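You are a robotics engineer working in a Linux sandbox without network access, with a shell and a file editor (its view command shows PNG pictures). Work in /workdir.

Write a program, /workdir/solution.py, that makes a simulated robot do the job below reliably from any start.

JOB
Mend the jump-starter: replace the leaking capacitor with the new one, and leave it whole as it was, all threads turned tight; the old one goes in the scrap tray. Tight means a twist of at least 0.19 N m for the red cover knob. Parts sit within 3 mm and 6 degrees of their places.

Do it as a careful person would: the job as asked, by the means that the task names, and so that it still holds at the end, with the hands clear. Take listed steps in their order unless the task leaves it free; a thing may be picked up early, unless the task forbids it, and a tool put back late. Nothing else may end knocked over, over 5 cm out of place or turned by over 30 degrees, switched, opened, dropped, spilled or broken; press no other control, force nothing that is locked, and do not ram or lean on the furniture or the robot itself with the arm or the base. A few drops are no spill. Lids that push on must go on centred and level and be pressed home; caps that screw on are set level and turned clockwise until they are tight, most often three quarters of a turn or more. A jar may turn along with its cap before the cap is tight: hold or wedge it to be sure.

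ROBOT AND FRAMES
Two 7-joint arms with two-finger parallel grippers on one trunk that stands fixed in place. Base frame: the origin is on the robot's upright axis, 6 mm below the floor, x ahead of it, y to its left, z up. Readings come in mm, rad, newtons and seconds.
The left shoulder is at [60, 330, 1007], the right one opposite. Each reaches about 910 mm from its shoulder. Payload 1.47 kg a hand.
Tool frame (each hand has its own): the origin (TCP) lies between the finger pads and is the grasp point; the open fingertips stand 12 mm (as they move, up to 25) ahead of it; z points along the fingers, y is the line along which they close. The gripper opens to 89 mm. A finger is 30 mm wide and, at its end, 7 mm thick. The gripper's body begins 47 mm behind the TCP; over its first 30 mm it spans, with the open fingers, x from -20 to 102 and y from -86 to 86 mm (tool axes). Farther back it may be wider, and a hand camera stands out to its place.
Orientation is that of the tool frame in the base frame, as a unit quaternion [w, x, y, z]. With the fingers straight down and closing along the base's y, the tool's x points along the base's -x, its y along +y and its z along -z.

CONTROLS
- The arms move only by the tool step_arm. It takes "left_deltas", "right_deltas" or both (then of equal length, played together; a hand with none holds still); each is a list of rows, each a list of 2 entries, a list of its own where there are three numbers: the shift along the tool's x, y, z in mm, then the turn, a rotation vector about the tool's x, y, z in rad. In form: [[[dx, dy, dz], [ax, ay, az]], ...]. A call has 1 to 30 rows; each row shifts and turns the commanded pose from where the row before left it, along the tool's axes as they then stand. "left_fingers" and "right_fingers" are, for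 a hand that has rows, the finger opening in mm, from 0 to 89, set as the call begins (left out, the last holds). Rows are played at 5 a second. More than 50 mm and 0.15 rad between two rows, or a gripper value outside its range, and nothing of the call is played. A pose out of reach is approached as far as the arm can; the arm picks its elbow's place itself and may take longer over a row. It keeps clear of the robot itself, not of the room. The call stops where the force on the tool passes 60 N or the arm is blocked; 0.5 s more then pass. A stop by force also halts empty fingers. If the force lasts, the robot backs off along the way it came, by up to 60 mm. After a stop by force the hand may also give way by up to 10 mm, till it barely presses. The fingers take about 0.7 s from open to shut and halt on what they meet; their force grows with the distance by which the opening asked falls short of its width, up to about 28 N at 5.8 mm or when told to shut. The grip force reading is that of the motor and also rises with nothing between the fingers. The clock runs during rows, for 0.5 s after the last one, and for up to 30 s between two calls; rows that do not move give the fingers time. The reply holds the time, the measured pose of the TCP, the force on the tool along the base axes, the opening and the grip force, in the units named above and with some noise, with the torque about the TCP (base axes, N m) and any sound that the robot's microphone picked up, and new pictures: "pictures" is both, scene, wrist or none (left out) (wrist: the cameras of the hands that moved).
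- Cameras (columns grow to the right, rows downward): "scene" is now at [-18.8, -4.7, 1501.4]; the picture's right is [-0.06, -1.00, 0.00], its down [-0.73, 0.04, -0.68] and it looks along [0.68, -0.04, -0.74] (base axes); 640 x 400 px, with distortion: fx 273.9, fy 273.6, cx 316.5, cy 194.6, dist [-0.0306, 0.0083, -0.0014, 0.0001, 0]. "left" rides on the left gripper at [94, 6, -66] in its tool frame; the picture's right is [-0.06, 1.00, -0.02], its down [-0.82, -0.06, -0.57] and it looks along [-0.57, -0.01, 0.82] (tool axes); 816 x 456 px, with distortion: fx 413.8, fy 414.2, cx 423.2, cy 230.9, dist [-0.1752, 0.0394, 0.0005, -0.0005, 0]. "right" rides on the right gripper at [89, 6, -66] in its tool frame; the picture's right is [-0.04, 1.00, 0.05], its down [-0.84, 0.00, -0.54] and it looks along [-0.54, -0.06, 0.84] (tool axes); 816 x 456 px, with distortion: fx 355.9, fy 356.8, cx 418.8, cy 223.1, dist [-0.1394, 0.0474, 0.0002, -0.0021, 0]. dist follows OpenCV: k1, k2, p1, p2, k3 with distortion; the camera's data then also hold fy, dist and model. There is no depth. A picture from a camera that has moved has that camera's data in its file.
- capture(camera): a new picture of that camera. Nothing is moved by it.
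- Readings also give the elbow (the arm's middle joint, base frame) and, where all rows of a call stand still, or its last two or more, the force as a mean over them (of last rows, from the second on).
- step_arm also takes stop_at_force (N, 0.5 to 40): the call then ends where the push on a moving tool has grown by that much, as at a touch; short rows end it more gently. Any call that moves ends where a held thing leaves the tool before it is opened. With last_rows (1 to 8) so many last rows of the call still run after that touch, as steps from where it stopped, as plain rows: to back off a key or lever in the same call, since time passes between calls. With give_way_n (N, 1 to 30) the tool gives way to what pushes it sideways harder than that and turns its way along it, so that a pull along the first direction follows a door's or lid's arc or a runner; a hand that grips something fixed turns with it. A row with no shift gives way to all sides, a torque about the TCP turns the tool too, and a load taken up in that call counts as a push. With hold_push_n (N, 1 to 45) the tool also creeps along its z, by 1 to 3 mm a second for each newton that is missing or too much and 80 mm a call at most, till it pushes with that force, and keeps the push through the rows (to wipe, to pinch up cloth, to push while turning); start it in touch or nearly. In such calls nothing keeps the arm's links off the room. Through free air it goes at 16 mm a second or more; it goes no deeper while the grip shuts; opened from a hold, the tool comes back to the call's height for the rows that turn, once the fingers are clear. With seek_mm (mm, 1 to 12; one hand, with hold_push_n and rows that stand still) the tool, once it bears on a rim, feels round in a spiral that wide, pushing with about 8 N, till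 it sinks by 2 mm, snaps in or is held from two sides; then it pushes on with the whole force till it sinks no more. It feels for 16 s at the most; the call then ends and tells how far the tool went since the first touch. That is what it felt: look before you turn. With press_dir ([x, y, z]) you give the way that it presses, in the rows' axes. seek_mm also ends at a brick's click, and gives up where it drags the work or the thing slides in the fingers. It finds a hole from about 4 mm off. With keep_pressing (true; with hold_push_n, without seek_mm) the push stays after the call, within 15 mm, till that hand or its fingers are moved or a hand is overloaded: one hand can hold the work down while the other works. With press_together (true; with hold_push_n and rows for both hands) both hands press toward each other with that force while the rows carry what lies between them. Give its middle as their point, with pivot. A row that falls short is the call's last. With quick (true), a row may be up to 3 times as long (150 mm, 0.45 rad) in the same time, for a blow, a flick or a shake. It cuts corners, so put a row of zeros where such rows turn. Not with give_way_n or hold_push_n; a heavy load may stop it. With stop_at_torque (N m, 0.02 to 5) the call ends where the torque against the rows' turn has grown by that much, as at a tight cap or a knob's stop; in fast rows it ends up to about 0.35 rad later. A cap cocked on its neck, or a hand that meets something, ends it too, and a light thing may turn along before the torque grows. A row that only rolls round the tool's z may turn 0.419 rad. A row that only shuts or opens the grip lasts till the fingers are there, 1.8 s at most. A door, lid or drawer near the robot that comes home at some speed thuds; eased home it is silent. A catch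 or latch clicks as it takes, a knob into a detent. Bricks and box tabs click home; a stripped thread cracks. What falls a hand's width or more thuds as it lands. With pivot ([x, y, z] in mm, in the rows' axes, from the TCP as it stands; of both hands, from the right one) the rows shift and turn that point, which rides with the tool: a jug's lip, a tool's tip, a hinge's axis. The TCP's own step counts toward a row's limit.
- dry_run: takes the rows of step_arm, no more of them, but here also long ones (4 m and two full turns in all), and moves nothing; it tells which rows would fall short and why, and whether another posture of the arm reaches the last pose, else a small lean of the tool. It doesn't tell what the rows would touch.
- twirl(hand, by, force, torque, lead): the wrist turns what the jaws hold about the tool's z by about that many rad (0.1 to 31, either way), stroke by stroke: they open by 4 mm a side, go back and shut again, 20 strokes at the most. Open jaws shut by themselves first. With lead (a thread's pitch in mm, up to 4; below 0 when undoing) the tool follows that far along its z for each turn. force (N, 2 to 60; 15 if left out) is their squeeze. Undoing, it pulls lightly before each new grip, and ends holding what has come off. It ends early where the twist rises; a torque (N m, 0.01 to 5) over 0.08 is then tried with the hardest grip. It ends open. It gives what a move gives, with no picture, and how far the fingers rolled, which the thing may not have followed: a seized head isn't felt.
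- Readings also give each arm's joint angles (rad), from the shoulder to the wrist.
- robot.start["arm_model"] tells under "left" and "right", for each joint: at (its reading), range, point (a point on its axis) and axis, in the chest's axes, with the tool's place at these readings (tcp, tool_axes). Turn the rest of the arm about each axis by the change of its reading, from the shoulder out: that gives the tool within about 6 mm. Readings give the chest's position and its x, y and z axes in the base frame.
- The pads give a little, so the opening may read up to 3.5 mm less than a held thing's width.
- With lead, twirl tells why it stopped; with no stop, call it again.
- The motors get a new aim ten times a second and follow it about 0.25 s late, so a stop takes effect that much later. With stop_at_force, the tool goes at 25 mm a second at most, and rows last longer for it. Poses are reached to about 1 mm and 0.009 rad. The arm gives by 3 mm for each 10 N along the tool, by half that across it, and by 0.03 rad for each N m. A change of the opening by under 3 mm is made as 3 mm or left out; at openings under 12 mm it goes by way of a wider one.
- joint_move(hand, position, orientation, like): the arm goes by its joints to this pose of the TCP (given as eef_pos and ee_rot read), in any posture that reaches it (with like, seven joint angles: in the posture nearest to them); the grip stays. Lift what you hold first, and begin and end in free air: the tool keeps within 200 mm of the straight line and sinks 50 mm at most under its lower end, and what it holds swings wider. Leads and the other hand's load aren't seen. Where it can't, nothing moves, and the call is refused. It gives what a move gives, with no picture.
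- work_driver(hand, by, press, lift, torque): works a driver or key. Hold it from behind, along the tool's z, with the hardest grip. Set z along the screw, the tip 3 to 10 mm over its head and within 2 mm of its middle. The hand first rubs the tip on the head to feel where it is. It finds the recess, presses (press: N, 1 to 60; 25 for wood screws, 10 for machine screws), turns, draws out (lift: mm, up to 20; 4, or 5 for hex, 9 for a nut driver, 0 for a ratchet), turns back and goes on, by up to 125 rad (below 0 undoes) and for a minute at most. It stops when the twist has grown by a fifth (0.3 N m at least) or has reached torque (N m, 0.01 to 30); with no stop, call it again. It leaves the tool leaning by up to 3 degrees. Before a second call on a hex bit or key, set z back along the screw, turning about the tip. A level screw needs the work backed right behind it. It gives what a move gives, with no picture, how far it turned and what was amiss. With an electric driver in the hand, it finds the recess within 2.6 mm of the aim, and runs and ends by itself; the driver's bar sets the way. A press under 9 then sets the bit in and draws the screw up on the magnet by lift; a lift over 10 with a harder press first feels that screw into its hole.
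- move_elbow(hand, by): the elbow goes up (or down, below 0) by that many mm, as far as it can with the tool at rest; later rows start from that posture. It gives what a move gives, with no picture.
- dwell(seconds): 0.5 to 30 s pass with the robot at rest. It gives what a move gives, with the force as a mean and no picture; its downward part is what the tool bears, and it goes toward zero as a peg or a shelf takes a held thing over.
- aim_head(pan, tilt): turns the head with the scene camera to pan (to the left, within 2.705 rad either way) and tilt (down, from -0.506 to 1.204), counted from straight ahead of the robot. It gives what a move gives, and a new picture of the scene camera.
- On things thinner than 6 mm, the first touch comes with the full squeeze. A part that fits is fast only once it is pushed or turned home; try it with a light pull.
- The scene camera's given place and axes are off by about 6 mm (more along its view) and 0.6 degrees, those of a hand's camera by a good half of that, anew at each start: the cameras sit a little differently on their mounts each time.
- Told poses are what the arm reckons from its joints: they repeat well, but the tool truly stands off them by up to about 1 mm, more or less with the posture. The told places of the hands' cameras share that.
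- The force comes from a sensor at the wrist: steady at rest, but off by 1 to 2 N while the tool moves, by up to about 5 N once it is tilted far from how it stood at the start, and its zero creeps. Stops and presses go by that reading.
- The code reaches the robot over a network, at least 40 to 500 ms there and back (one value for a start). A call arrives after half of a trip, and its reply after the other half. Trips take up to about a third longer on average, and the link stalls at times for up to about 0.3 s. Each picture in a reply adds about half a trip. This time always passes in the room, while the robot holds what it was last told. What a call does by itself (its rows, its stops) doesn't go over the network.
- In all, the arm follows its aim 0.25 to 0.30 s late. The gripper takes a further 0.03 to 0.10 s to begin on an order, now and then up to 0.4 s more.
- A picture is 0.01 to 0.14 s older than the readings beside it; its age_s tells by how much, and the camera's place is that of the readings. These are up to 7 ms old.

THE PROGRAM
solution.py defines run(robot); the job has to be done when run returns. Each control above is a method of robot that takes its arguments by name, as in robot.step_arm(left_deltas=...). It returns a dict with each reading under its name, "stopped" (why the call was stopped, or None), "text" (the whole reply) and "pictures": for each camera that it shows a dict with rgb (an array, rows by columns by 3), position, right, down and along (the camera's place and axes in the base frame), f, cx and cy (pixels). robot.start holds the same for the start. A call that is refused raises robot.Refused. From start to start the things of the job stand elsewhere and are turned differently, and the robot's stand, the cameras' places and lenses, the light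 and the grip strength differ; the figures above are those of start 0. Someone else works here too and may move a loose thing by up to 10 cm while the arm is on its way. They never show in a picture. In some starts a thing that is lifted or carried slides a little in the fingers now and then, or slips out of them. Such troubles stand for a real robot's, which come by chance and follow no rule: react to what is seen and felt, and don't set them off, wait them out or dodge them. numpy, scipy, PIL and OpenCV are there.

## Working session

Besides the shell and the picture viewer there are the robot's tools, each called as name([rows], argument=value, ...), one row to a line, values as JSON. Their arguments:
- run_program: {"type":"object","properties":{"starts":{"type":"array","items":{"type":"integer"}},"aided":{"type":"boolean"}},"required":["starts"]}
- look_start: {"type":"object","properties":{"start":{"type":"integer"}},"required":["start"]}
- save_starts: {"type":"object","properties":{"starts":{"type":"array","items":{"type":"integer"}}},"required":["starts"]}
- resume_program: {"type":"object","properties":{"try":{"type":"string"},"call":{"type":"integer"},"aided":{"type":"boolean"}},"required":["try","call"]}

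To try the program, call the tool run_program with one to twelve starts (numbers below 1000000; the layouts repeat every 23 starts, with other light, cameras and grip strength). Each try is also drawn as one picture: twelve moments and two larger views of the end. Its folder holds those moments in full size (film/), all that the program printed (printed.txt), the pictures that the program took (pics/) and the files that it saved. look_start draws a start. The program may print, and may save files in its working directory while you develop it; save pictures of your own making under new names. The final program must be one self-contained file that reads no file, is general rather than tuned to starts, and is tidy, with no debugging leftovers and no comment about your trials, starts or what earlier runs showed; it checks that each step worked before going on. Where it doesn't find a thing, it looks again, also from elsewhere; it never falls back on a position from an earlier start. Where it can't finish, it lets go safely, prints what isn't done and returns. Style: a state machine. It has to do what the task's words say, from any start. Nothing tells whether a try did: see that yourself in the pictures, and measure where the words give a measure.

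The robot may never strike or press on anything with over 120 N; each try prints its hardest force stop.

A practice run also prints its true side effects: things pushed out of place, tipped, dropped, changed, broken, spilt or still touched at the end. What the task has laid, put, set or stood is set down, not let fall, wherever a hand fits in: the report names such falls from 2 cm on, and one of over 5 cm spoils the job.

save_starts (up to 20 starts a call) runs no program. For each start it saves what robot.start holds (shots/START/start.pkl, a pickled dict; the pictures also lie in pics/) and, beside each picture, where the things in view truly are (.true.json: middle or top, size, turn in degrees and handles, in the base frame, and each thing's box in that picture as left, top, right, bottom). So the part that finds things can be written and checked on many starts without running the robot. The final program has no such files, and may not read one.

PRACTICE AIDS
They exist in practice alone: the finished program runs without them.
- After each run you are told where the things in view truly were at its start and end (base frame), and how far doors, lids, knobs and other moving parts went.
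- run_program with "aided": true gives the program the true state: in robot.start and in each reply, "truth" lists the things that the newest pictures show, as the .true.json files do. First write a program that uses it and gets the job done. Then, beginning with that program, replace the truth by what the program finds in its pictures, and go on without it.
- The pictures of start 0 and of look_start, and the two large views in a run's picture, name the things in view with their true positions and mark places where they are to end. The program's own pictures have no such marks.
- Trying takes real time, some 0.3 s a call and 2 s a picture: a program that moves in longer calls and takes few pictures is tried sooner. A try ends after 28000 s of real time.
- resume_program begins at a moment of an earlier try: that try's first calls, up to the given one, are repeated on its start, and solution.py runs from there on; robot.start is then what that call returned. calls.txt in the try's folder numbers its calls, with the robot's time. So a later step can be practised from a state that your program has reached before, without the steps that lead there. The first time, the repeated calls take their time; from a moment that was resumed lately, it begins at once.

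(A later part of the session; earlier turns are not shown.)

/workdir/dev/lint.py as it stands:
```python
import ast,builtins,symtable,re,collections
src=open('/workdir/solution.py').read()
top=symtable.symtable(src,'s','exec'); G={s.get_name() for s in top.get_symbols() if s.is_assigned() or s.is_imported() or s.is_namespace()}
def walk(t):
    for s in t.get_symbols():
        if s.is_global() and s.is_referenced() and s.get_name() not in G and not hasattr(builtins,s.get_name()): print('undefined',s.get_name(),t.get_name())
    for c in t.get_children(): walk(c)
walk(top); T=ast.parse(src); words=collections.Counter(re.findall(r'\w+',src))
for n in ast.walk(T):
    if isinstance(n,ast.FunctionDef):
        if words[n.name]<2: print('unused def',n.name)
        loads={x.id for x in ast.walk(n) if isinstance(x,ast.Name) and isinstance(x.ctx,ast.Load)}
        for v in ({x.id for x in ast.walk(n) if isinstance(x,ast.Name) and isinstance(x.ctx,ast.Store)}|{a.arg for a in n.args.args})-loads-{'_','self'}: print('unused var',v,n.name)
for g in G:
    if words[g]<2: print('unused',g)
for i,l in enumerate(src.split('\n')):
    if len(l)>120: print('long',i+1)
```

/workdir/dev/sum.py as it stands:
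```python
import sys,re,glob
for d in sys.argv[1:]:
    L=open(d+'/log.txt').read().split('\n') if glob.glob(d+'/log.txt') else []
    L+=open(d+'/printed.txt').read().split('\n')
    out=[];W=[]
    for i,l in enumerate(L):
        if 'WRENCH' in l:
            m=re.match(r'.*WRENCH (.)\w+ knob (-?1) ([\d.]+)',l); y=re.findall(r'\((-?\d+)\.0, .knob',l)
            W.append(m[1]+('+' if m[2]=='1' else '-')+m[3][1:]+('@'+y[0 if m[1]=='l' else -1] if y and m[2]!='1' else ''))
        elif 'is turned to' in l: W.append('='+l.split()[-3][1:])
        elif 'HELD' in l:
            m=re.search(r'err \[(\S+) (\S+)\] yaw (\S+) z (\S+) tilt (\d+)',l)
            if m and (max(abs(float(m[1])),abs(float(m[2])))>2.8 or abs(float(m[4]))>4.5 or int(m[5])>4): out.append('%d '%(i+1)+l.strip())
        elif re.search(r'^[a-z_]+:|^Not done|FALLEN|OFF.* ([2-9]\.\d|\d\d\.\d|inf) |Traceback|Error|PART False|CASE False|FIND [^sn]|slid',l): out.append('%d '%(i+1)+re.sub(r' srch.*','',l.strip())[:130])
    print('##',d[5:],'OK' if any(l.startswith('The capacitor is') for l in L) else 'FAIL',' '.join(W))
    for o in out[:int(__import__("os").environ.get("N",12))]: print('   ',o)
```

run_program(starts=[223,228,234,235,237,241], aided=true)

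```text
start 223: the program ran to its end; ended at 806 s after 382 calls; force stops 0; side effects: none; picture: runs/033_start223/film.png
truly, at the start (base frame, mm): capacitor middle [559.0, 54.0, 770.0], turned -144.0 degrees; black cover middle [670.0, -12.0, 803.0], turned -78.0 degrees; red cover knob middle [654.0, 59.0, 833.0], turned -78.0 degrees; red cover knob middle [685.0, -82.0, 833.0], turned -78.0 degrees; jump scrap top [648.0, -196.0, 742.0], turned -98.0 degrees; boxed cell middle [553.0, -315.0, 757.0], turned -68.0 degrees; scrap tray middle [648.0, -196.0, 753.0], turned -98.0 degrees; jump-starter case middle [669.0, -12.0, 787.0], turned -78.0 degrees; card pack middle [689.0, -328.0, 750.0], turned -56.0 degrees
truly, at the end (base frame, mm): black cover middle [670.0, -13.0, 803.0], turned -79.0 degrees; red cover knob middle [657.0, 58.0, 833.0], turned 35.0 degrees; red cover knob middle [684.0, -83.0, 833.0], turned 31.0 degrees; leaking capacitor middle [647.0, -194.0, 774.0], turned -98.0 degrees; jump scrap top [648.0, -196.0, 742.0], turned -98.0 degrees; shipping label middle [667.0, -504.0, 813.0], turned -90.0 degrees; boxed cell middle [553.0, -315.0, 757.0], turned -68.0 degrees; label feeder middle [700.0, -504.0, 775.0], turned -90.0 degrees; card pack middle [689.0, -328.0, 750.0], turned -56.0 degrees; shipping box left bottom flap middle [669.0, -652.0, 746.0], turned to 0.0 degrees (shut 90.0, open 0.0); scrap tray middle [648.0, -196.0, 753.0], turned -98.0 degrees; shipping box front bottom flap middle [647.0, -672.0, 740.0], turned to 0.0 degrees (shut 90.0, open 0.0); shipping box left wall middle [732.0, -706.0, 746.0], turned to 2.0 degrees (shut 90.0, open 0.0); shipping box back bottom flap middle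 [548.0, -785.0, 749.0], turned to 0.0 degrees (shut 90.0, open 0.0)
truly, parts that move: shipping box left bottom flap turns from 90 (shut) to 0 (open) degrees: 0 at the start, 0 to 0 on the way, 0 at the end; shipping box front bottom flap turns from 90 (shut) to 0 (open) degrees: 0 at the start, 0 to 0 on the way, 0 at the end; shipping box left wall turns from 90 (shut) to 0 (open) degrees: 2 at the start, 2 to 2 on the way, 2 at the end; shipping box back bottom flap turns from 90 (shut) to 0 (open) degrees: 0 at the start, 0 to 0 on the way, 0 at the end; shipping box right bottom flap turns from 90 (shut) to 0 (open) degrees: -0 at the start, -0 to -0 on the way, -0 at the end

start 228: the program ran to its end; ended at 850 s after 447 calls; force stops 0; side effects: none; picture: runs/033_start228/film.png
truly, at the start (base frame, mm): capacitor middle [551.0, 212.0, 776.0], turned 26.0 degrees; black cover middle [666.0, 186.0, 808.0], turned -81.0 degrees; red cover knob middle [655.0, 255.0, 837.0], turned -81.0 degrees; red cover knob middle [677.0, 118.0, 837.0], turned -81.0 degrees; jump scrap top [653.0, 10.0, 749.0], turned -88.0 degrees; boxed cell middle [591.0, -242.0, 766.0], turned -82.0 degrees; scrap tray middle [653.0, 10.0, 760.0], turned -88.0 degrees; shipping label middle [712.0, -302.0, 820.0], turned -84.0 degrees; card pack middle [740.0, -149.0, 758.0], turned -60.0 degrees; jump-starter case middle [665.0, 186.0, 793.0], turned -81.0 degrees; label feeder middle [744.0, -299.0, 783.0], turned -84.0 degrees
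truly, at the end (base frame, mm): black cover middle [666.0, 186.0, 808.0], turned -80.0 degrees; red cover knob middle [653.0, 255.0, 837.0], turned 132.0 degrees; red cover knob middle [678.0, 117.0, 837.0], turned 87.0 degrees; leaking capacitor middle [657.0, 12.0, 780.0], turned 93.0 degrees; jump scrap top [653.0, 10.0, 749.0], turned -88.0 degrees; shipping box left bottom flap middle [651.0, -455.0, 754.0], turned to 0.0 degrees (shut 90.0, open 0.0); shipping box front bottom flap middle [637.0, -482.0, 747.0], turned to 0.0 degrees (shut 90.0, open 0.0); shipping label middle [712.0, -302.0, 820.0], turned -84.0 degrees; boxed cell middle [591.0, -242.0, 766.0], turned -82.0 degrees; shipping box left wall middle [729.0, -484.0, 754.0], turned to 2.0 degrees (shut 90.0, open 0.0); shipping box back bottom flap middle [585.0, -622.0, 756.0], turned to 0.0 degrees (shut 90.0, open 0.0); label feeder middle [744.0, -299.0, 783.0], turned -84.0 degrees; shipping box right bottom flap middle [578.0, -652.0, 750.0], turned to -0.0 degrees (shut 90.0, open 0.0); shipping box back wall middle [666.0, -652.0, 756.0], turned to 178.0 degrees (shut 90.0, open 0.0); jump-starter case middle [664.0, 186.0, 793.0], turned -80.0 degrees; shipping box left top flap middle [806.0, -512.0, 754.0], turned to 0.0 degrees (shut 90.0, open 0.0)
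truly, parts that move: shipping box left bottom flap turns from 90 (shut) to 0 (open) degrees: 0 at the start, 0 to 0 on the way, 0 at the end; shipping box front bottom flap turns from 90 (shut) to 0 (open) degrees: 0 at the start, 0 to 0 on the way, 0 at the end; shipping box left wall turns from 90 (shut) to 0 (open) degrees: 2 at the start, 2 to 2 on the way, 2 at the end; shipping box back bottom flap turns from 90 (shut) to 0 (open) degrees: 0 at the start, 0 to 0 on the way, 0 at the end; shipping box right bottom flap turns from 90 (shut) to 0 (open) degrees: -0 at the start, -0 to -0 on the way, -0 at the end; shipping box back wall turns from 90 (shut) to 0 (open) degrees: 178 at the start, 178 to 178 on the way, 178 at the end; shipping box left top flap turns from 90 (shut) to 0 (open) degrees: 0 at the start, 0 to 0 on the way, 0 at the end

start 234: the program ran to its end; ended at 911 s after 426 calls; force stops 0; side effects: none; picture: runs/033_start234/film.png
truly, at the start (base frame, mm): capacitor middle [691.0, 232.0, 781.0], turned -123.0 degrees; black cover middle [707.0, 45.0, 814.0], turned -85.0 degrees; red cover knob middle [701.0, 117.0, 844.0], turned -85.0 degrees; red cover knob middle [714.0, -28.0, 844.0], turned -85.0 degrees; jump scrap top [652.0, -130.0, 752.0], turned -86.0 degrees; shipping box back bottom flap middle [472.0, -722.0, 759.0], turned to 0.0 degrees (shut 90.0, open 0.0); shipping box right bottom flap middle [452.0, -746.0, 753.0], turned to -0.0 degrees (shut 90.0, open 0.0); shipping box front bottom flap middle [580.0, -619.0, 750.0], turned to 0.0 degrees (shut 90.0, open 0.0); shipping box left bottom flap middle [605.0, -601.0, 757.0], turned to 0.0 degrees (shut 90.0, open 0.0); shipping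 label middle [678.0, -460.0, 823.0], turned -90.0 degrees; shipping box back wall middle [531.0, -785.0, 759.0], turned to 178.0 degrees (shut 90.0, open 0.0); jump-starter case middle [706.0, 44.0, 798.0], turned -85.0 degrees; shipping box left wall middle [662.0, -661.0, 757.0], turned to 2.0 degrees (shut 90.0, open 0.0)
truly, at the end (base frame, mm): black cover middle [708.0, 44.0, 814.0], turned -88.0 degrees; red cover knob middle [705.0, 118.0, 844.0], turned 37.0 degrees; red cover knob middle [711.0, -28.0, 844.0], turned 107.0 degrees; leaking capacitor middle [653.0, -128.0, 784.0], turned -53.0 degrees; jump scrap top [652.0, -130.0, 752.0], turned -86.0 degrees; shipping label middle [678.0, -460.0, 823.0], turned -90.0 degrees; label feeder middle [711.0, -460.0, 786.0], turned -90.0 degrees; boxed cell middle [589.0, -259.0, 767.0], turned -130.0 degrees; card pack middle [676.0, -293.0, 760.0], turned -131.0 degrees; shipping box left bottom flap middle [605.0, -601.0, 757.0], turned to 0.0 degrees (shut 90.0, open 0.0); shipping box front bottom flap middle [580.0, -619.0, 750.0], turned to 0.0 degrees (shut 90.0, open 0.0); shipping box left wall middle [662.0, -661.0, 757.0], turned to 2.0 degrees (shut 90.0, open 0.0); shipping box back bottom flap middle [472.0, -722.0, 759.0], turned to 0.0 degrees (shut 90.0, open 0.0); scrap tray middle [652.0, -130.0, 763.0], turned -86.0 degrees; shipping box left top flap middle [718.0, -721.0, 757.0], turned to 0.0 degrees (shut 90.0, open 0.0); shipping box right bottom flap middle [452.0, -746.0, 753.0], turned to -0.0 degrees (shut 90.0, open 0.0)
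truly, parts that move: shipping box back bottom flap turns from 90 (shut) to 0 (open) degrees: 0 at the start, 0 to 0 on the way, 0 at the end; shipping box right bottom flap turns from 90 (shut) to 0 (open) degrees: -0 at the start, -0 to -0 on the way, -0 at the end; shipping box front bottom flap turns from 90 (shut) to 0 (open) degrees: 0 at the start, 0 to 0 on the way, 0 at the end; shipping box left bottom flap turns from 90 (shut) to 0 (open) degrees: 0 at the start, 0 to 0 on the way, 0 at the end; shipping box back wall turns from 90 (shut) to 0 (open) degrees: 178 at the start, 178 to 178 on the way, 178 at the end; shipping box left wall turns from 90 (shut) to 0 (open) degrees: 2 at the start, 2 to 2 on the way, 2 at the end; shipping box left top flap turns from 90 (shut) to 0 (open) degrees: 0 at the start, 0 to 0 on the way, 0 at the end

start 235: the program ran to its end; ended at 937 s after 455 calls; force stops 0; side effects: none; picture: runs/033_start235/film.png
truly, at the start (base frame, mm): capacitor middle [806.0, 149.0, 767.0], turned 135.0 degrees; black cover middle [696.0, 73.0, 797.0], turned -79.0 degrees; red cover knob middle [683.0, 138.0, 825.0], turned -79.0 degrees; red cover knob middle [710.0, 8.0, 825.0], turned -79.0 degrees; jump scrap top [688.0, -146.0, 741.0], turned -72.0 degrees
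truly, at the end (base frame, mm): black cover middle [695.0, 73.0, 797.0], turned -78.0 degrees; red cover knob middle [681.0, 138.0, 825.0], turned 81.0 degrees; red cover knob middle [708.0, 8.0, 825.0], turned -29.0 degrees; leaking capacitor middle [690.0, -147.0, 771.0], turned -43.0 degrees; jump scrap top [688.0, -146.0, 741.0], turned -72.0 degrees; shipping label middle [730.0, -442.0, 812.0], turned -85.0 degrees; boxed cell middle [621.0, -362.0, 756.0], turned -65.0 degrees; label feeder middle [763.0, -439.0, 775.0], turned -85.0 degrees; card pack middle [743.0, -276.0, 749.0], turned -31.0 degrees; shipping box left bottom flap middle [715.0, -626.0, 745.0], turned to 0.0 degrees (shut 90.0, open 0.0); shipping box front bottom flap middle [691.0, -644.0, 739.0], turned to 0.0 degrees (shut 90.0, open 0.0); scrap tray middle [688.0, -146.0, 752.0], turned -72.0 degrees; shipping box back bottom flap middle [586.0, -751.0, 748.0], turned to 0.0 degrees (shut 90.0, open 0.0); shipping box left wall middle [774.0, -683.0, 745.0], turned to 2.0 degrees (shut 90.0, open 0.0); shipping box right bottom flap middle [568.0, -775.0, 742.0], turned to -0.0 degrees (shut 90.0, open 0.0); jump-starter case middle [694.0, 73.0, 782.0], turned -78.0 degrees
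truly, parts that move: shipping box left bottom flap turns from 90 (shut) to 0 (open) degrees: 0 at the start, 0 to 0 on the way, 0 at the end; shipping box front bottom flap turns from 90 (shut) to 0 (open) degrees: 0 at the start, 0 to 0 on the way, 0 at the end; shipping box back bottom flap turns from 90 (shut) to 0 (open) degrees: 0 at the start, 0 to 0 on the way, 0 at the end; shipping box left wall turns from 90 (shut) to 0 (open) degrees: 2 at the start, 2 to 2 on the way, 2 at the end; shipping box right bottom flap turns from 90 (shut) to 0 (open) degrees: -0 at the start, -0 to -0 on the way, -0 at the end

start 237: the program ran to its end; ended at 1001 s after 415 calls; force stops 0; side effects: none; picture: runs/033_start237/film.png
truly, at the start (base frame, mm): capacitor middle [664.0, 132.0, 765.0], turned -129.0 degrees; black cover middle [668.0, -33.0, 799.0], turned -87.0 degrees; red cover knob middle [664.0, 43.0, 831.0], turned -87.0 degrees; red cover knob middle [672.0, -109.0, 831.0], turned -87.0 degrees; jump scrap top [641.0, -224.0, 735.0], turned -104.0 degrees; scrap tray middle [641.0, -224.0, 746.0], turned -104.0 degrees; boxed cell middle [564.0, -391.0, 775.0], turned -20.0 degrees; jump-starter case middle [667.0, -33.0, 782.0], turned -87.0 degrees
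truly, at the end (base frame, mm): black cover middle [668.0, -35.0, 799.0], turned -88.0 degrees; red cover knob middle [664.0, 41.0, 831.0], turned -94.0 degrees; red cover knob middle [670.0, -110.0, 831.0], turned -33.0 degrees; leaking capacitor middle [640.0, -226.0, 769.0], turned -79.0 degrees; jump scrap top [641.0, -224.0, 735.0], turned -104.0 degrees; boxed cell middle [564.0, -391.0, 775.0], turned -20.0 degrees; shipping label middle [676.0, -532.0, 806.0], turned -89.0 degrees; label feeder middle [709.0, -532.0, 769.0], turned -89.0 degrees; card pack middle [703.0, -373.0, 743.0], turned -148.0 degrees; scrap tray middle [641.0, -224.0, 746.0], turned -104.0 degrees; shipping box left bottom flap middle [683.0, -698.0, 739.0], turned to 0.0 degrees (shut 90.0, open 0.0); shipping box front bottom flap middle [663.0, -721.0, 733.0], turned to 0.0 degrees (shut 90.0, open 0.0); shipping box left wall middle [751.0, -745.0, 739.0], turned to 2.0 degrees (shut 90.0, open 0.0)
truly, parts that move: shipping box left bottom flap turns from 90 (shut) to 0 (open) degrees: 0 at the start, 0 to 0 on the way, 0 at the end; shipping box front bottom flap turns from 90 (shut) to 0 (open) degrees: 0 at the start, 0 to 0 on the way, 0 at the end; shipping box left wall turns from 90 (shut) to 0 (open) degrees: 2 at the start, 2 to 2 on the way, 2 at the end

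start 241: the program ran to its end; ended at 843 s after 418 calls; force stops 0; side effects: none; picture: runs/033_start241/film.png
truly, at the start (base frame, mm): capacitor middle [806.0, 21.0, 770.0], turned 151.0 degrees; black cover middle [684.0, -5.0, 805.0], turned -97.0 degrees; red cover knob middle [693.0, 72.0, 837.0], turned -97.0 degrees; red cover knob middle [675.0, -81.0, 837.0], turned -97.0 degrees; jump scrap top [665.0, -179.0, 739.0], turned -94.0 degrees; boxed cell middle [598.0, -325.0, 755.0], turned -109.0 degrees; jump-starter case middle [683.0, -5.0, 788.0], turned -97.0 degrees; scrap tray middle [665.0, -179.0, 750.0], turned -94.0 degrees; card pack middle [676.0, -324.0, 748.0], turned -111.0 degrees
truly, at the end (base frame, mm): black cover middle [686.0, -4.0, 805.0], turned -98.0 degrees; red cover knob middle [696.0, 73.0, 837.0], turned 105.0 degrees; red cover knob middle [674.0, -79.0, 837.0], turned 115.0 degrees; leaking capacitor middle [662.0, -179.0, 774.0], turned -86.0 degrees; jump scrap top [665.0, -179.0, 739.0], turned -94.0 degrees; shipping label middle [692.0, -499.0, 810.0], turned -88.0 degrees; boxed cell middle [598.0, -325.0, 755.0], turned -109.0 degrees; label feeder middle [725.0, -498.0, 773.0], turned -88.0 degrees; card pack middle [676.0, -324.0, 748.0], turned -111.0 degrees; scrap tray middle [665.0, -179.0, 750.0], turned -94.0 degrees; shipping box left bottom flap middle [619.0, -719.0, 744.0], turned to 0.0 degrees (shut 90.0, open 0.0); shipping box left wall middle [699.0, -698.0, 744.0], turned to 2.0 degrees (shut 90.0, open 0.0); shipping box front bottom flap middle [623.0, -749.0, 737.0], turned to 0.0 degrees (shut 90.0, open 0.0); shipping box left top flap middle [779.0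, -677.0, 744.0], turned to 0.0 degrees (shut 90.0, open 0.0)
truly, parts that move: shipping box left bottom flap turns from 90 (shut) to 0 (open) degrees: 0 at the start, 0 to 0 on the way, 0 at the end; shipping box left wall turns from 90 (shut) to 0 (open) degrees: 2 at the start, 2 to 2 on the way, 2 at the end; shipping box left top flap turns from 90 (shut) to 0 (open) degrees: 0 at the start, 0 to 0 on the way, 0 at the end; shipping box front bottom flap turns from 90 (shut) to 0 (open) degrees: 0 at the start, 0 to 0 on the way, 0 at the end; shipping box front top flap turns from 90 (shut) to 0 (open) degrees: 0 at the start, 0 to 0 on the way, 0 at the end
```

```bash
cd /workdir && N=12 python3 dev/sum.py runs/033* 2>&1 | cut -c1-260 | head -150
```

```text
## 033_start223 OK r+.04 l+.04 r-.44@31 =.44 l-.44@35 =.44
## 033_start228 OK l+.05 r+.04 l-.27@134 l-.27@132 =.27 r-.33@88 r-.27@87 =.33
## 033_start234 OK l+.05 r+.06 l-.42@37 =.42 r-.39@107 =.39
    267 HELD new capacitor err [-0.3 -1.0] yaw -63.5 z 5.1 tilt 1
    379 PART False right knob [559.8 -69.9 747.9] err [11.8 65.1] yaw 52.0 z -0.1 tilt 0
    380 fit_knob: the right knob is not where it was
    395 PART False right knob [559.8 -69.9 747.9] err [11.8 65.1] yaw 52.0 z -0.1 tilt 0
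    397 FIND right knob up ('[547.2 -134.3 747.9]', 'err [-0.8 0.7] yaw -44.4 z -0.1 tilt 0')
    418 HELD right knob err [-0.4 -2.0] yaw -44.8 z -0.5 tilt 7
    424 HELD right knob err [-0.7 1.4] yaw -44.9 z -6.2 tilt 0
## 033_start235 OK l+.07 r+.04 l-.33@82 l-.33@81 =.33 r-.26@-22 r-.33@-29 =.33
    404 HELD right knob err [0.4 -1.0] yaw 15.1 z 2.3 tilt 8
## 033_start237 OK r+.06 l+.05 r-.41@-33 =.41 l-.61@-94 =.61
## 033_start241 OK r+.01 l+.02 r-.45@115 =.45 l-.34@111 l-.48@105 =.48
```

```bash
cd /workdir && ./build.sh && python3 dev/lint.py; wc -l solution.py; cat build.sh; ls src dev
```

```text
1829 solution.py
1829 solution.py
#!/bin/sh
cd /workdir
cat src/[a-g]_*.py > solution.py
[ "$1" = dbg ] && cat dev/dbg.py $2 >> solution.py
python3 -c "import runpy; runpy.run_path(\"solution.py\")" && wc -l solution.py
dev:
cov.py
dbg.py
ds.py
e1.py
e2.py
e3.py
e4.py
e5.py
e6.py
e7.py
ed.py
f1.py
f2.py
f3.py
fh.py
geo.py
lib0.py
lint.py
mk_scenes.py
off.py
scenes.pkl
sum.py
sum.sh
t1.py
t10.py
t11.py
t2.py
t3.py
t4.py
t5.py
t6.py
t7.py
t8.py
t9.py
x1.py
x2.py
x3.py
y1.py
y2.py

src:
a_geom.py
b_arm.py
c_vision.py
d_things.py
e_place.py
f_hands.py
g_job.py
```

```bash
cd /workdir && sed -n 1,620p solution.py
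```

```text
"""Replaces the leaking capacitor of a jump-starter. Lengths in mm, angles in rad, forces in N."""

from collections import Counter
from dataclasses import dataclass, replace
from itertools import islice, product

import cv2
import numpy as np
from scipy import ndimage
from scipy.optimize import least_squares
from scipy.spatial.transform import Rotation

DEG = np.pi / 180
UP = np.array([0.0, 0.0, 1.0])


class Trouble(Exception):
    """A step did not work."""


# ---------------------------------------------------------------- geometry

def wrap(angle):
    return (angle + np.pi) % (2 * np.pi) - np.pi


def turn_z(angle):
    c, s = np.cos(angle), np.sin(angle)
    return np.array([[c, -s, 0], [s, c, 0], [0, 0, 1]])


def at_height(point, z):
    return np.array([point[0], point[1], z], float)


PAD_AHEAD = 12.5    # from the TCP to the middle of the shut pads
TIP_AHEAD = 12.3    # from there to the fingertips


@dataclass(frozen=True)
class Pose:
    """Place of a hand: the point between its pads, the direction of its camera side,
    and how far the fingers lean from straight down toward that direction."""
    point: np.ndarray
    heading: float
    lean: float = 0.0

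    @classmethod
    def of_tool(cls, tcp, axes):
        return cls(tcp + PAD_AHEAD * axes[:, 2], np.arctan2(axes[1, 0], axes[0, 0]), np.arcsin(axes[2, 0]))

    @classmethod
    def with_tips_at(cls, point, heading, lean=0.0):
        """The pose whose pads lie over the point and whose lowest finger corner is level with it."""
        return cls(point + UP * (TIP_AHEAD * np.cos(lean) + 15 * abs(np.sin(lean))), heading, lean)

    @property
    def axes(self):
        c, s = np.cos(self.lean), np.sin(self.lean)
        return turn_z(self.heading) @ np.array([[c, 0, s], [0, -1, 0], [s, 0, -c]])

    @property
    def tcp(self):
        return self.point - PAD_AHEAD * self.axes[:, 2]

    def shifted(self, by):
        return replace(self, point=self.point + by)

    def raised(self, by):
        return self.shifted(UP * by)

    def at_height(self, z):
        return replace(self, point=at_height(self.point, z))

    def turned(self, by):
        return replace(self, heading=self.heading + by)


@dataclass(frozen=True)
class Block:
    """Something that stands on the bench, as an upright prism with rounded corners."""
    top: np.ndarray
    half: tuple = (0.0, 0.0)
    yaw: float = 0.0
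    radius: float = 0.0
    hollow: bool = False

    def beside(self, points):
        """Level distance of points from the outline, below zero inside."""
        out = np.abs((points[..., :2] - self.top[:2]) @ turn_z(self.yaw)[:2, :2]) - self.half
        return np.linalg.norm(np.maximum(out, 0), axis=-1) + np.minimum(out.max(-1), 0) - self.radius

    def distance(self, points):
        beside = self.beside(points)
        return np.maximum(np.abs(beside + 2) - 2 if self.hollow else beside, points[..., 2] - self.top[2])


def hand_outline(opening):
    """Points on the fingers, the gripper's body and its camera, in tool axes from the TCP."""
    side = opening / 2
    slabs = [((-15, 15), (side, side + 8), 24), ((-15, 15), (side, side + 11), 8),
             ((-15, 15), (side, side + 20), -8), ((-15, 15), (side, side + 32), -28),
             ((-20, 20), (0, max(side + 42, 62)), -47), ((-20, 102), (0, 50), -47),
             ((-42, 110), (0, 55), -77), ((-50, 50), (0, 55), -120), ((-55, 55), (0, 55), -170)]
    return np.array([(x, sign * y, z) for xs, ys, z in slabs for sign in (1, -1)
                     for x in np.linspace(*xs, 2 + int(np.ptp(xs) / 20))
                     for y in np.linspace(*ys, 2 + int(np.ptp(ys) / 20))])


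def finger_hulls(opening):
    outline = hand_outline(opening)
    fingers = outline[outline[:, 2] > -40]
    return [fingers[sign * fingers[:, 1] >= 0] for sign in (1, -1)]


SIGHT_LINE = np.linspace((23, 0, -13), (69, 0, -48), 4)    # from between the fingers toward the camera


def clearance(pose, outline, blocks):
    points = pose.tcp + np.vstack([outline, SIGHT_LINE]) @ pose.axes.T
    return min(block.distance(points).min() for block in blocks)


# ---------------------------------------------------------------- arms

STILL = [[0, 0, 0], [0, 0, 0]]
OUTSTRETCHED = [0.1, 0.4, 0.0, 1.6, 0.0, 1.2, 0.0]    # the posture with the longest reach


class Link:
    """The robot with its newest readings."""

    def __init__(self, robot):
        self.robot = robot
        self.readings = robot.start

    def call(self, control, **arguments):
        try:
            reply = getattr(self.robot, control)(**arguments)
        except self.robot.Refused as refusal:
            raise Trouble(f"{control} was refused: {refusal}") from refusal
        self.readings = {**self.readings, **reply}
        return reply


class Arm:
    """One arm. It keeps track of the commanded pose, since the robot takes only steps."""

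    def __init__(self, link, side):
        self.link = link
        self.side = side
        self.sign = 1 if side == "left" else -1
        self.shoulder = np.array([60.0, 330.0 * self.sign, 1007.0])
        self.rest = Pose(np.array([560.0, 430.0 * self.sign, 970.0]), 60 * DEG * self.sign)
        self.shut = False
        self.hold = None
        self.adopt_measured()

    def reading(self, name):
        return np.array(self.link.readings[f"{self.side}_{name}"], float)

    @property
    def tool(self):
        w, x, y, z = self.reading("ee_rot")
        return self.reading("eef_pos"), Rotation.from_quat([x, y, z, w]).as_matrix()

    @property
    def measured(self):
        return Pose.of_tool(*self.tool)

    @property
    def gap(self):
        return float(self.reading("finger_gap"))

    @property
    def force(self):
        return self.reading("wrist_force")

    @property
    def twist(self):
        """Torque on the hand about the upright line through its pads, in N m."""
        return (self.reading("ft_torque") - PAD_AHEAD / 1000 * np.cross(self.tool[1][:, 2], self.force))[2]

    def adopt_measured(self):
        self.aim = self.tool
        self.pose = self.measured

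    def bearing(self, point):
        return np.arctan2(point[1] - self.shoulder[1], point[0] - self.shoulder[0])

    def wrist_heading(self, pose):
        """The heading as the wrist counts it: its stop lies where the camera side faces the shoulder."""
        bearing = self.bearing(pose.point)
        return bearing + wrap(pose.heading - bearing)

    def reaches(self, pose):
        along = pose.axes[:, 2]
        flange = pose.tcp - 247 * along - self.shoulder
        stretch = np.hypot(flange @ along, np.linalg.norm(np.cross(flange, along)) - 76)
        roll = abs(wrap(pose.heading - self.bearing(pose.point)))
        return 400 < stretch < 641 and roll < 162 * DEG

    def drawn_in(self, pose):
        """The pose, drawn toward the shoulder and turned off the wrist's stop as far as need be."""
        bearing = self.bearing(pose.point)
        pose = replace(pose, heading=bearing + np.clip(wrap(pose.heading - bearing), -160 * DEG, 160 * DEG))
        nearer = (pose.shifted(turn_z(bearing) @ [-by, 0, 0]) for by in range(0, 300, 4))
        return next((near for near in nearer if self.reaches(near)), pose)

    def on_way_to(self, goal, share):
        """The pose at this share of the way from the commanded one to the goal."""
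        start = self.pose
        return Pose(start.point + share * (goal.point - start.point),
                    start.heading + share * (self.wrist_heading(goal) - self.wrist_heading(start)),
                    start.lean + share * (goal.lean - start.lean))

    def rows_to(self, goal, step, swing):
        """Rows that lead straight from the commanded pose to the goal."""
        start, end = self.pose, self.on_way_to(goal, 1)
        length = np.linalg.norm(end.point - start.point)
        angle = np.hypot(end.heading - start.heading, end.lean - start.lean)
        if start.lean or goal.lean or length > 1:    # only a pure roll may be fast
            swing = min(swing, 0.14)
        count = int(np.ceil(max(length / step, angle / swing, 1)))
        first = 1 if np.allclose(self.aim[1], start.axes, atol=0.002) else 0
        rows = []
        for share in np.arange(first, count + 1) / count:
            pose = self.on_way_to(goal, share)
            tcp, axes = self.aim
            shift = np.round(axes.T @ (pose.tcp - tcp), 1)    # the robot takes no finer steps
            spin = np.round(Rotation.from_matrix(axes.T @ pose.axes).as_rotvec(), 3)
            if abs(spin[2]) > 0.145:
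                spin[:2] = 0
            rows.append([shift.tolist(), spin.tolist()])
            self.aim = tcp + axes @ shift, axes @ Rotation.from_rotvec(spin).as_matrix()
        self.pose = goal
        return rows

    def move(self, *goals, step=40.0, swing=0.41, fingers=None, wait=0, settle=0, **options):
        """Goes through the goals, with still rows before and after. Returns why it was cut short, if so."""
        rows = [row for goal in goals for row in self.rows_to(goal, step, swing)]
        rows = [STILL] * wait + rows + [STILL] * settle
        if fingers is not None:
            self.shut = fingers == 0
            options[f"{self.side}_fingers"] = float(np.clip(fingers, 0, 89))
        for first in range(0, len(rows), 30):
            reply = self.link.call("step_arm", **{f"{self.side}_deltas": rows[first:first + 30]}, **options)
            stop = reply["stopped"] or ("out of reach" if "out of reach" in reply["text"] else None)
            if stop:
                self.adopt_measured()
            if self.hold and ("left the tool" in reply["text"] or abs(self.gap - self.hold.width) > 3.5):
                self.note_loss()
            if stop:
                return stop
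        return None

    def note_loss(self):
        hold, self.hold = self.hold, None
        self.adopt_measured()
        hold.part.lose(self.pose.heading - hold.turn)
        hold.part.astray = True
        raise Trouble(f"the {hold.part.name} has slipped out of the fingers")

    def set_fingers(self, opening, settle=1):
        self.move(fingers=opening, wait=1, settle=settle)

    def reach(self, goal, **options):
        """Goes to a pose in free air and corrects what is left over."""
        if options or np.linalg.norm(self.pose.tcp - goal.tcp) > 0.1 or self.pose.heading != goal.heading:
            self.move(goal, settle=1, **options)
        for _ in range(2):
            tcp, axes = self.tool
            askew = Rotation.from_matrix(axes.T @ goal.axes).magnitude()
            if np.linalg.norm(tcp - goal.tcp) < 0.8 and askew < 0.6 * DEG:
                return
            self.adopt_measured()
            self.move(goal, settle=1)
        if np.linalg.norm(self.measured.point - goal.point) > 3:
            raise Trouble(f"the {self.side} hand does not get to its place")

    def feel(self, goal, force, step=5.0, **options):
        """Goes slowly toward a pose till the hand meets something. Tells whether it did."""
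        way = goal.point - self.pose.point
        stop = self.move(goal, step=step, stop_at_force=force, **options)
        if stop and "line" in stop:    # after a touch the commanded pose stays on its line
            self.pose = goal.shifted(way * ((self.measured.point - goal.point) @ way) / max(way @ way, 1e-6))
            self.aim = self.pose.tcp, self.pose.axes
        return bool(stop)

    def ease(self, goal, force=8.0, **options):
        """Goes slowly to a pose, where nothing should be in the way."""
        if self.feel(goal, force, **options):
            raise Trouble(f"the {self.side} hand met something on its way")

    def touch_down(self, z, force=3.0, beyond=5.0):
        """Lowers the hand till it bears on something, so far under z at most. Returns how far over z it is."""
        height = np.inf
        for _ in range(3):
            touched = self.feel(self.pose.at_height(z - beyond), force, step=1.4)
            before, height = height, self.measured.point[2] - z
            if not touched or height < 1.5 or before - height < 0.7:
                break
        return height

    def seek(self, force, spread):
        """Presses down and feels round till what the hand holds sinks into its place. Tells whether it did."""
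        before = self.measured.point[2]
        self.move(settle=5, hold_push_n=force, seek_mm=spread, press_dir=(-UP @ self.pose.axes).round(3).tolist())
        self.adopt_measured()
        return self.pose.point[2] < before - 1

    def unfold(self):
        """Takes the rest pose in the posture that reaches farthest."""
        x, y, z, w = Rotation.from_matrix(self.rest.axes).as_quat()
        self.link.call("joint_move", hand=self.side, position=self.rest.tcp.tolist(),
                       orientation=[w, x, y, z], like=OUTSTRETCHED)
        self.adopt_measured()


# ---------------------------------------------------------------- seeing

class Camera:
    """What is learnt about a hand camera: its error on the mount and its colour cast."""

    def __init__(self):
        self.mount = np.zeros(6)    # shift and turn in the camera's axes
        self.gain = np.ones(3, np.float32)


class View:
    """An undistorted picture. The fingers, and what they hold, are blanked out."""

    def __init__(self, picture, camera, hidden=()):
        self.camera = camera
        self.told = (np.array(picture["position"], float),
                     np.array([picture["right"], picture["down"], picture["along"]], float).T)
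        height, width = picture["rgb"].shape[:2]
        size = (int(1.25 * width), int(1.15 * height))
        self.focal, self.middle = picture["f"], np.array(size) / 2
        lens = [[picture["f"], 0, picture["cx"]], [0, picture.get("fy", picture["f"]), picture["cy"]], [0, 0, 1]]
        ideal = [[self.focal, 0, self.middle[0]], [0, self.focal, self.middle[1]], [0, 0, 1]]
        grid = cv2.initUndistortRectifyMap(np.array(lens), np.array(picture.get("dist", [0] * 5), float), None,
                                           np.array(ideal), size, cv2.CV_32FC1)
        smooth = cv2.GaussianBlur(np.asarray(picture["rgb"], np.float32), (0, 0), 0.8)
        self.raw = cv2.remap(smooth, *grid, cv2.INTER_LINEAR, borderValue=(np.nan,) * 3)
        blank = np.pad(np.zeros((size[1] - 2, size[0] - 2), np.uint8), 1, constant_values=1)
        for corners in hidden:
            hull = cv2.convexHull(self.project(corners).astype(np.int32))
            cv2.fillConvexPoly(blank, hull, 1)
            cv2.polylines(blank, [hull], True, 1, 12)
        self.raw[blank > 0] = np.nan
        self.develop()

    def develop(self):
        """Makes two maps a colour: tone for exact edges, and share, which ignores brightness."""
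        red, green, blue = np.moveaxis(self.raw * self.camera.gain, -1, 0)
        light = (red + green) / 2 + 10
        self.tone = {"red": red - 0.75 * green, "teal": green - red, "dark": -light}
        self.share = {"red": np.clip(3.5 * (red - green) / light - 0.3, 0, 1),
                      "teal": np.clip(3.5 * (np.minimum(green, 1.25 * blue) - red) / light - 0.3, 0, 1),
                      "brass": np.clip(4 * (green - blue) / (red + 10) - 0.5, 0, 1),
                      "dark": -2.2 * np.log(light + 1.5 * np.maximum(red - 1.1 * green, 0))}

    def frame(self, mount=None):
        mount = self.camera.mount if mount is None else mount
        position, axes = self.told
        return position + axes @ mount[:3], axes @ cv2.Rodrigues(mount[3:])[0]

    @property
    def eye(self):
        return self.frame()[0]

    def project(self, points, mount=None):
        position, axes = self.frame(mount)
        return self.to_pixels((points - position) @ axes)

    def to_pixels(self, seen):
        return seen[..., :2] * (self.focal / np.maximum(seen[..., 2:], 5)) + self.middle.astype(seen.dtype)

    @staticmethod
    def read(image, pixels):
        column = np.clip(pixels[..., 0] + 0.5, 0, image.shape[1] - 1).astype(np.int32)
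        row = np.clip(pixels[..., 1] + 0.5, 0, image.shape[0] - 1).astype(np.int32)
        return image[row, column]

    def outward(self, points, tangents):
        run = self.project(points + 0.2 * tangents) - self.project(points)
        return run[:, ::-1] * [-1, 1] / (np.linalg.norm(run, axis=1, keepdims=True) + 1e-9)


@dataclass(frozen=True)
class Solid:
    """A convex part of a thing. Without a colour it only hides other parts; an inlay is a gap in the colour."""
    corners: np.ndarray
    colour: str = None
    name: str = ""
    inlay: bool = False


def box(half, low, high):
    return np.array([(x, y, z) for x in (-half[0], half[0]) for y in (-half[1], half[1]) for z in (low, high)])


def drum(radius, low, high, x=0.0):
    angles = np.arange(36) * 10 * DEG
    return np.array([(x + radius * np.cos(a), radius * np.sin(a), z) for a in angles for z in (low, high)])


@dataclass(frozen=True)
class Thing:
    """Solids, the uppermost first, with the place of their frame and the blocks that may hide them."""
    solids: tuple
    origin: np.ndarray
    yaw: float = 0.0
    scale: float = 1.0
    among: tuple = ()

    def place(self, points):
        return self.origin + self.scale * np.asarray(points, float) @ turn_z(self.yaw).T

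    def moved(self, shift, turn=0.0):
        return replace(self, origin=self.origin + shift, yaw=self.yaw + turn)

    def outlines(self, view, count=60):
        """Yields each coloured solid with points and tangents, in the thing's frame, of its unhidden outline."""
        eye = (view.eye - self.origin) @ turn_z(self.yaw) / self.scale

        def flat(points):
            return (100 * (points[:, :2] - eye[:2]) / np.maximum(eye[2] - points[:, 2:], 1)).astype(np.float32)

        screens = []
        for solid in self.solids:
            loop = solid.corners[cv2.convexHull(flat(solid.corners), returnPoints=False)[:, 0]]
            if solid.colour:
                sides = np.roll(loop, -1, 0) - loop
                lengths = np.linalg.norm(sides, axis=1)
                ends = np.cumsum(lengths)
                total = int(count * np.sqrt(ends[-1] / 200))
                stations = (np.arange(total) + 0.5) * ends[-1] / total
                index = np.searchsorted(ends, stations)
                tangents = sides[index] / lengths[index, None]
                points = loop[index] + tangents * (stations - ends[index] + lengths[index])[:, None]
                free = np.array([solid.inlay or all(cv2.pointPolygonTest(s, spot, True) < -1.5 for s in screens)
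                                 for spot in flat(points).tolist()])
                rays = self.place(points + np.linspace(0.02, 0.7, 30)[:, None, None] * (eye - points))
                for block in self.among:
                    free &= block.distance(rays).min(0) > 0
                yield solid, points[free], tangents[free] * (-1 if solid.inlay else 1)
            screens.append(flat(loop))


def contrast(thing, views, shifts, width):
    """For each shift of the thing, how well its outlines part its colours from the ground, from 0 to 1."""
    found, seen, wanted = np.zeros(len(shifts)), np.zeros(len(shifts)), 0
    for view in views:
        position, axes = view.frame()
        for solid, points, tangents in thing.outlines(view, 30):
            points = thing.place(points)
            local = (points - position) @ axes
            outward = view.outward(points, tangents @ turn_z(thing.yaw).T)
            across = (outward * width * view.focal / np.maximum(local[:, 2:], 50)).astype(np.float32)
            pixels = view.to_pixels(local.astype(np.float32) + (shifts @ axes).astype(np.float32)[:, None])
            share = view.share[solid.colour]
            step = view.read(share, pixels - across) - view.read(share, pixels + across)
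            found += np.nansum(np.clip(step, 0, 1), axis=1)
            seen += np.isfinite(step).sum(axis=1)
            wanted += len(points)
    return found / np.maximum(seen, 0.6 * wanted / np.sqrt(len(views)) + 1e-9)


def level_grid(reach_x, reach_y, pitch):
    xs, ys = (pitch * np.arange(-(reach // pitch), reach // pitch + 1) for reach in (reach_x, reach_y))
    return np.stack(np.meshgrid(xs, ys, [0.0], indexing="ij"), -1).reshape(-1, 3)


def search(thing, views, spread, turn=0.0):
    """The best place within a spread and a turn of the given one, from coarse to fine, with its contrast."""
    best = 0.0
    for pitch, width in ((3.0, 4.0), (1.2, 1.5)):
        shifts = level_grid(spread, spread, pitch)
        turns = np.linspace(-turn, turn, 1 + 2 * int(np.ceil(turn * 60 / pitch)))
        scores = np.array([contrast(thing.moved(0, angle), views, shifts, width) for angle in turns])
        scores -= 0.015 * np.linalg.norm(shifts, axis=1) / spread
        angle, shift = np.unravel_index(scores.argmax(), scores.shape)
        thing, best = thing.moved(shifts[shift], turns[angle]), max(best, scores.max())
        spread, turn = 2 * pitch, min(turn, pitch / 60)
    return best, thing


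@dataclass(frozen=True)
class Edges:
    """Outline points of a solid with the picture edges that belong to them."""
    view: View
    solid: Solid
    points: np.ndarray
    pixels: np.ndarray
    outward: np.ndarray
    in_view: int

    def errors(self, thing, mount=None):
        return ((self.view.project(thing.place(self.points), mount) - self.pixels) * self.outward).sum(1)


def find_edges(thing, views, within):
    """The sharpest edges of the right colour within so many mm of the thing's outlines."""
    found = []
    for view in views:
        reach = max(3, round(within * view.focal / np.linalg.norm(thing.origin - view.eye)))
        offsets = np.arange(-reach - 2, reach + 3)
        for solid, points, tangents in thing.outlines(view):
            pixels = view.project(thing.place(points))
            outward = view.outward(thing.place(points), tangents @ turn_z(thing.yaw).T)
            line = pixels[:, None] + offsets[:, None] * outward[:, None]
            tone = ndimage.map_coordinates(view.tone[solid.colour], line.T[::-1], order=1, cval=np.nan).T
            rim = view.project(thing.place(points * [1, 1, 0] + UP * solid.corners[:, 2].max()))
            wall = ((pixels - rim) * outward).sum(1)    # a wall that is seen narrow blurs into its rim
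            valid = np.isfinite(tone).all(1) & ((wall < 1) | (wall > min(reach, 5) + 3))
            drop = np.nan_to_num(tone[:, :-2] - tone[:, 2:])
            best = drop[:, 1:-1].argmax(1) + 1
            before, peak, after = (drop[np.arange(len(drop)), best + k] for k in (-1, 0, 1))
            good = valid & (peak > 6) & (peak >= np.maximum(before, after))
            offset = offsets[best + 1] + 0.5 * (after - before) / np.maximum(2 * peak - before - after, 1e-3)
            found.append(Edges(view, solid, points[good], (pixels + offset[:, None] * outward)[good],
                               outward[good], int(valid.sum())))
    return found


def support(thing, views, name=None):
    """The share of the thing's outlines, or of one solid's, that lies on picture edges."""
    edges = [e for e in find_edges(thing, views, 1.5) if name in (None, e.solid.name)]
    return sum((np.abs(e.errors(thing)) < 2.5).sum() for e in edges) / max(sum(e.in_view for e in edges), 20)


def damped(errors, scale):
    """Errors reshaped so that least squares pays little heed to those far over the scale."""
    return np.sign(errors) * np.sqrt(np.log1p((errors / scale) ** 2))


def refine(thing, views):
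    """Shifts and turns the thing on the bench till its outlines lie on the picture edges."""
    for within in (2.5, 1.2):
        edges, start = find_edges(thing, views, within), thing

        def nudged(x):
            return start.moved([x[0], x[1], 0], x[2] * DEG)

        def errors(x):
            return np.concatenate([damped(e.errors(nudged(x)), within) for e in edges] + [x / 5])

        thing = nudged(least_squares(errors, np.zeros(3)).x)
    return thing


def match(thing, views, spread, turn=0.0):
    """The thing at its best place within a spread and a turn, and how like it the pictures are there, up to 1."""
    score, found = search(thing, views, spread, turn)
    found = refine(found, views)
    return (score + support(found, views)) / 2, found


def calibrate(thing, views, stages):
    """Fits the thing's place, height and size together with the mounts of the cameras that saw it."""
    cameras = list({id(view.camera): view.camera for view in views}.values())
    doubt = np.array([2.5, 2.5, 4.0, 0.005, 0.005, 0.005])
    for within in stages:
        edges, start = find_edges(thing, views, within), thing

        def unpack(x):
            fitted = replace(start.moved(x[:3], x[3] * DEG), scale=start.scale * (1 + x[4] / 100))
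            return fitted, x[5:5 + 6 * len(cameras)].reshape(-1, 6) * doubt, x[-3 * len(views):].reshape(-1, 3)

        def errors(x):
            fitted, mounts, slack = unpack(x)
            rows = [e.errors(fitted, mounts[cameras.index(e.view.camera)]
                             + np.pad(0.3 * slack[views.index(e.view)], (0, 3))) for e in edges]
            return np.concatenate([0.5 * damped(row, within) for row in rows] + [x[:5] / 30, x[5:]])

        guess = np.concatenate([np.zeros(5), *(c.mount / doubt for c in cameras), np.zeros(3 * len(views))])
        thing, mounts, _ = unpack(least_squares(errors, guess, method="lm", ftol=1e-4).x)
        for camera, mount in zip(cameras, mounts):
            camera.mount = mount
    return thing


# ---------------------------------------------------------------- the things of the job

# Proportions of the jump-starter at scale 1: x along the case from its middle, z from the bench.
STUD_X = (68.0, -68.0)
SEAT_X = (41.4, 0.0, -41.4)
SEAT_Z, LEDGE_Z, COVER_Z, STUD_Z, KNOB_Z = 17.0, 39.9, 82.9, 93.0, 97.0
CASE_HALF = (89.9, 38.85)
COVER_HALF = (81.05, 24.5)


@dataclass(frozen=True)
class Kind:
    """Shape of a loose part, from the middle of its underside."""
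    solids: tuple
    half: tuple
    radius: float
    height: float
    alike: float          # the likeness from which it counts as seen
    tips: float = 0.0     # height of the fingertips in a grasp
    depth: float = 0.0    # how far it has to be lifted to come out of the jump-starter
    sole: str = None      # the colour by which its underside differs from its top

    @property
    def width(self):
        return 2 * (self.half[1] + self.radius)

    @property
    def base(self):
        """Points all over the rectangle that it stands in."""
        long, wide = np.add(self.half, self.radius)
        return np.array([(x, y, 0) for x in np.linspace(-long, long, 9) for y in (-wide, 0, wide)])

    @property
    def sag(self):
        """How much higher it is carried, since it may slide down in the fingers."""
        return 8.0 if self.depth else 0.0
```

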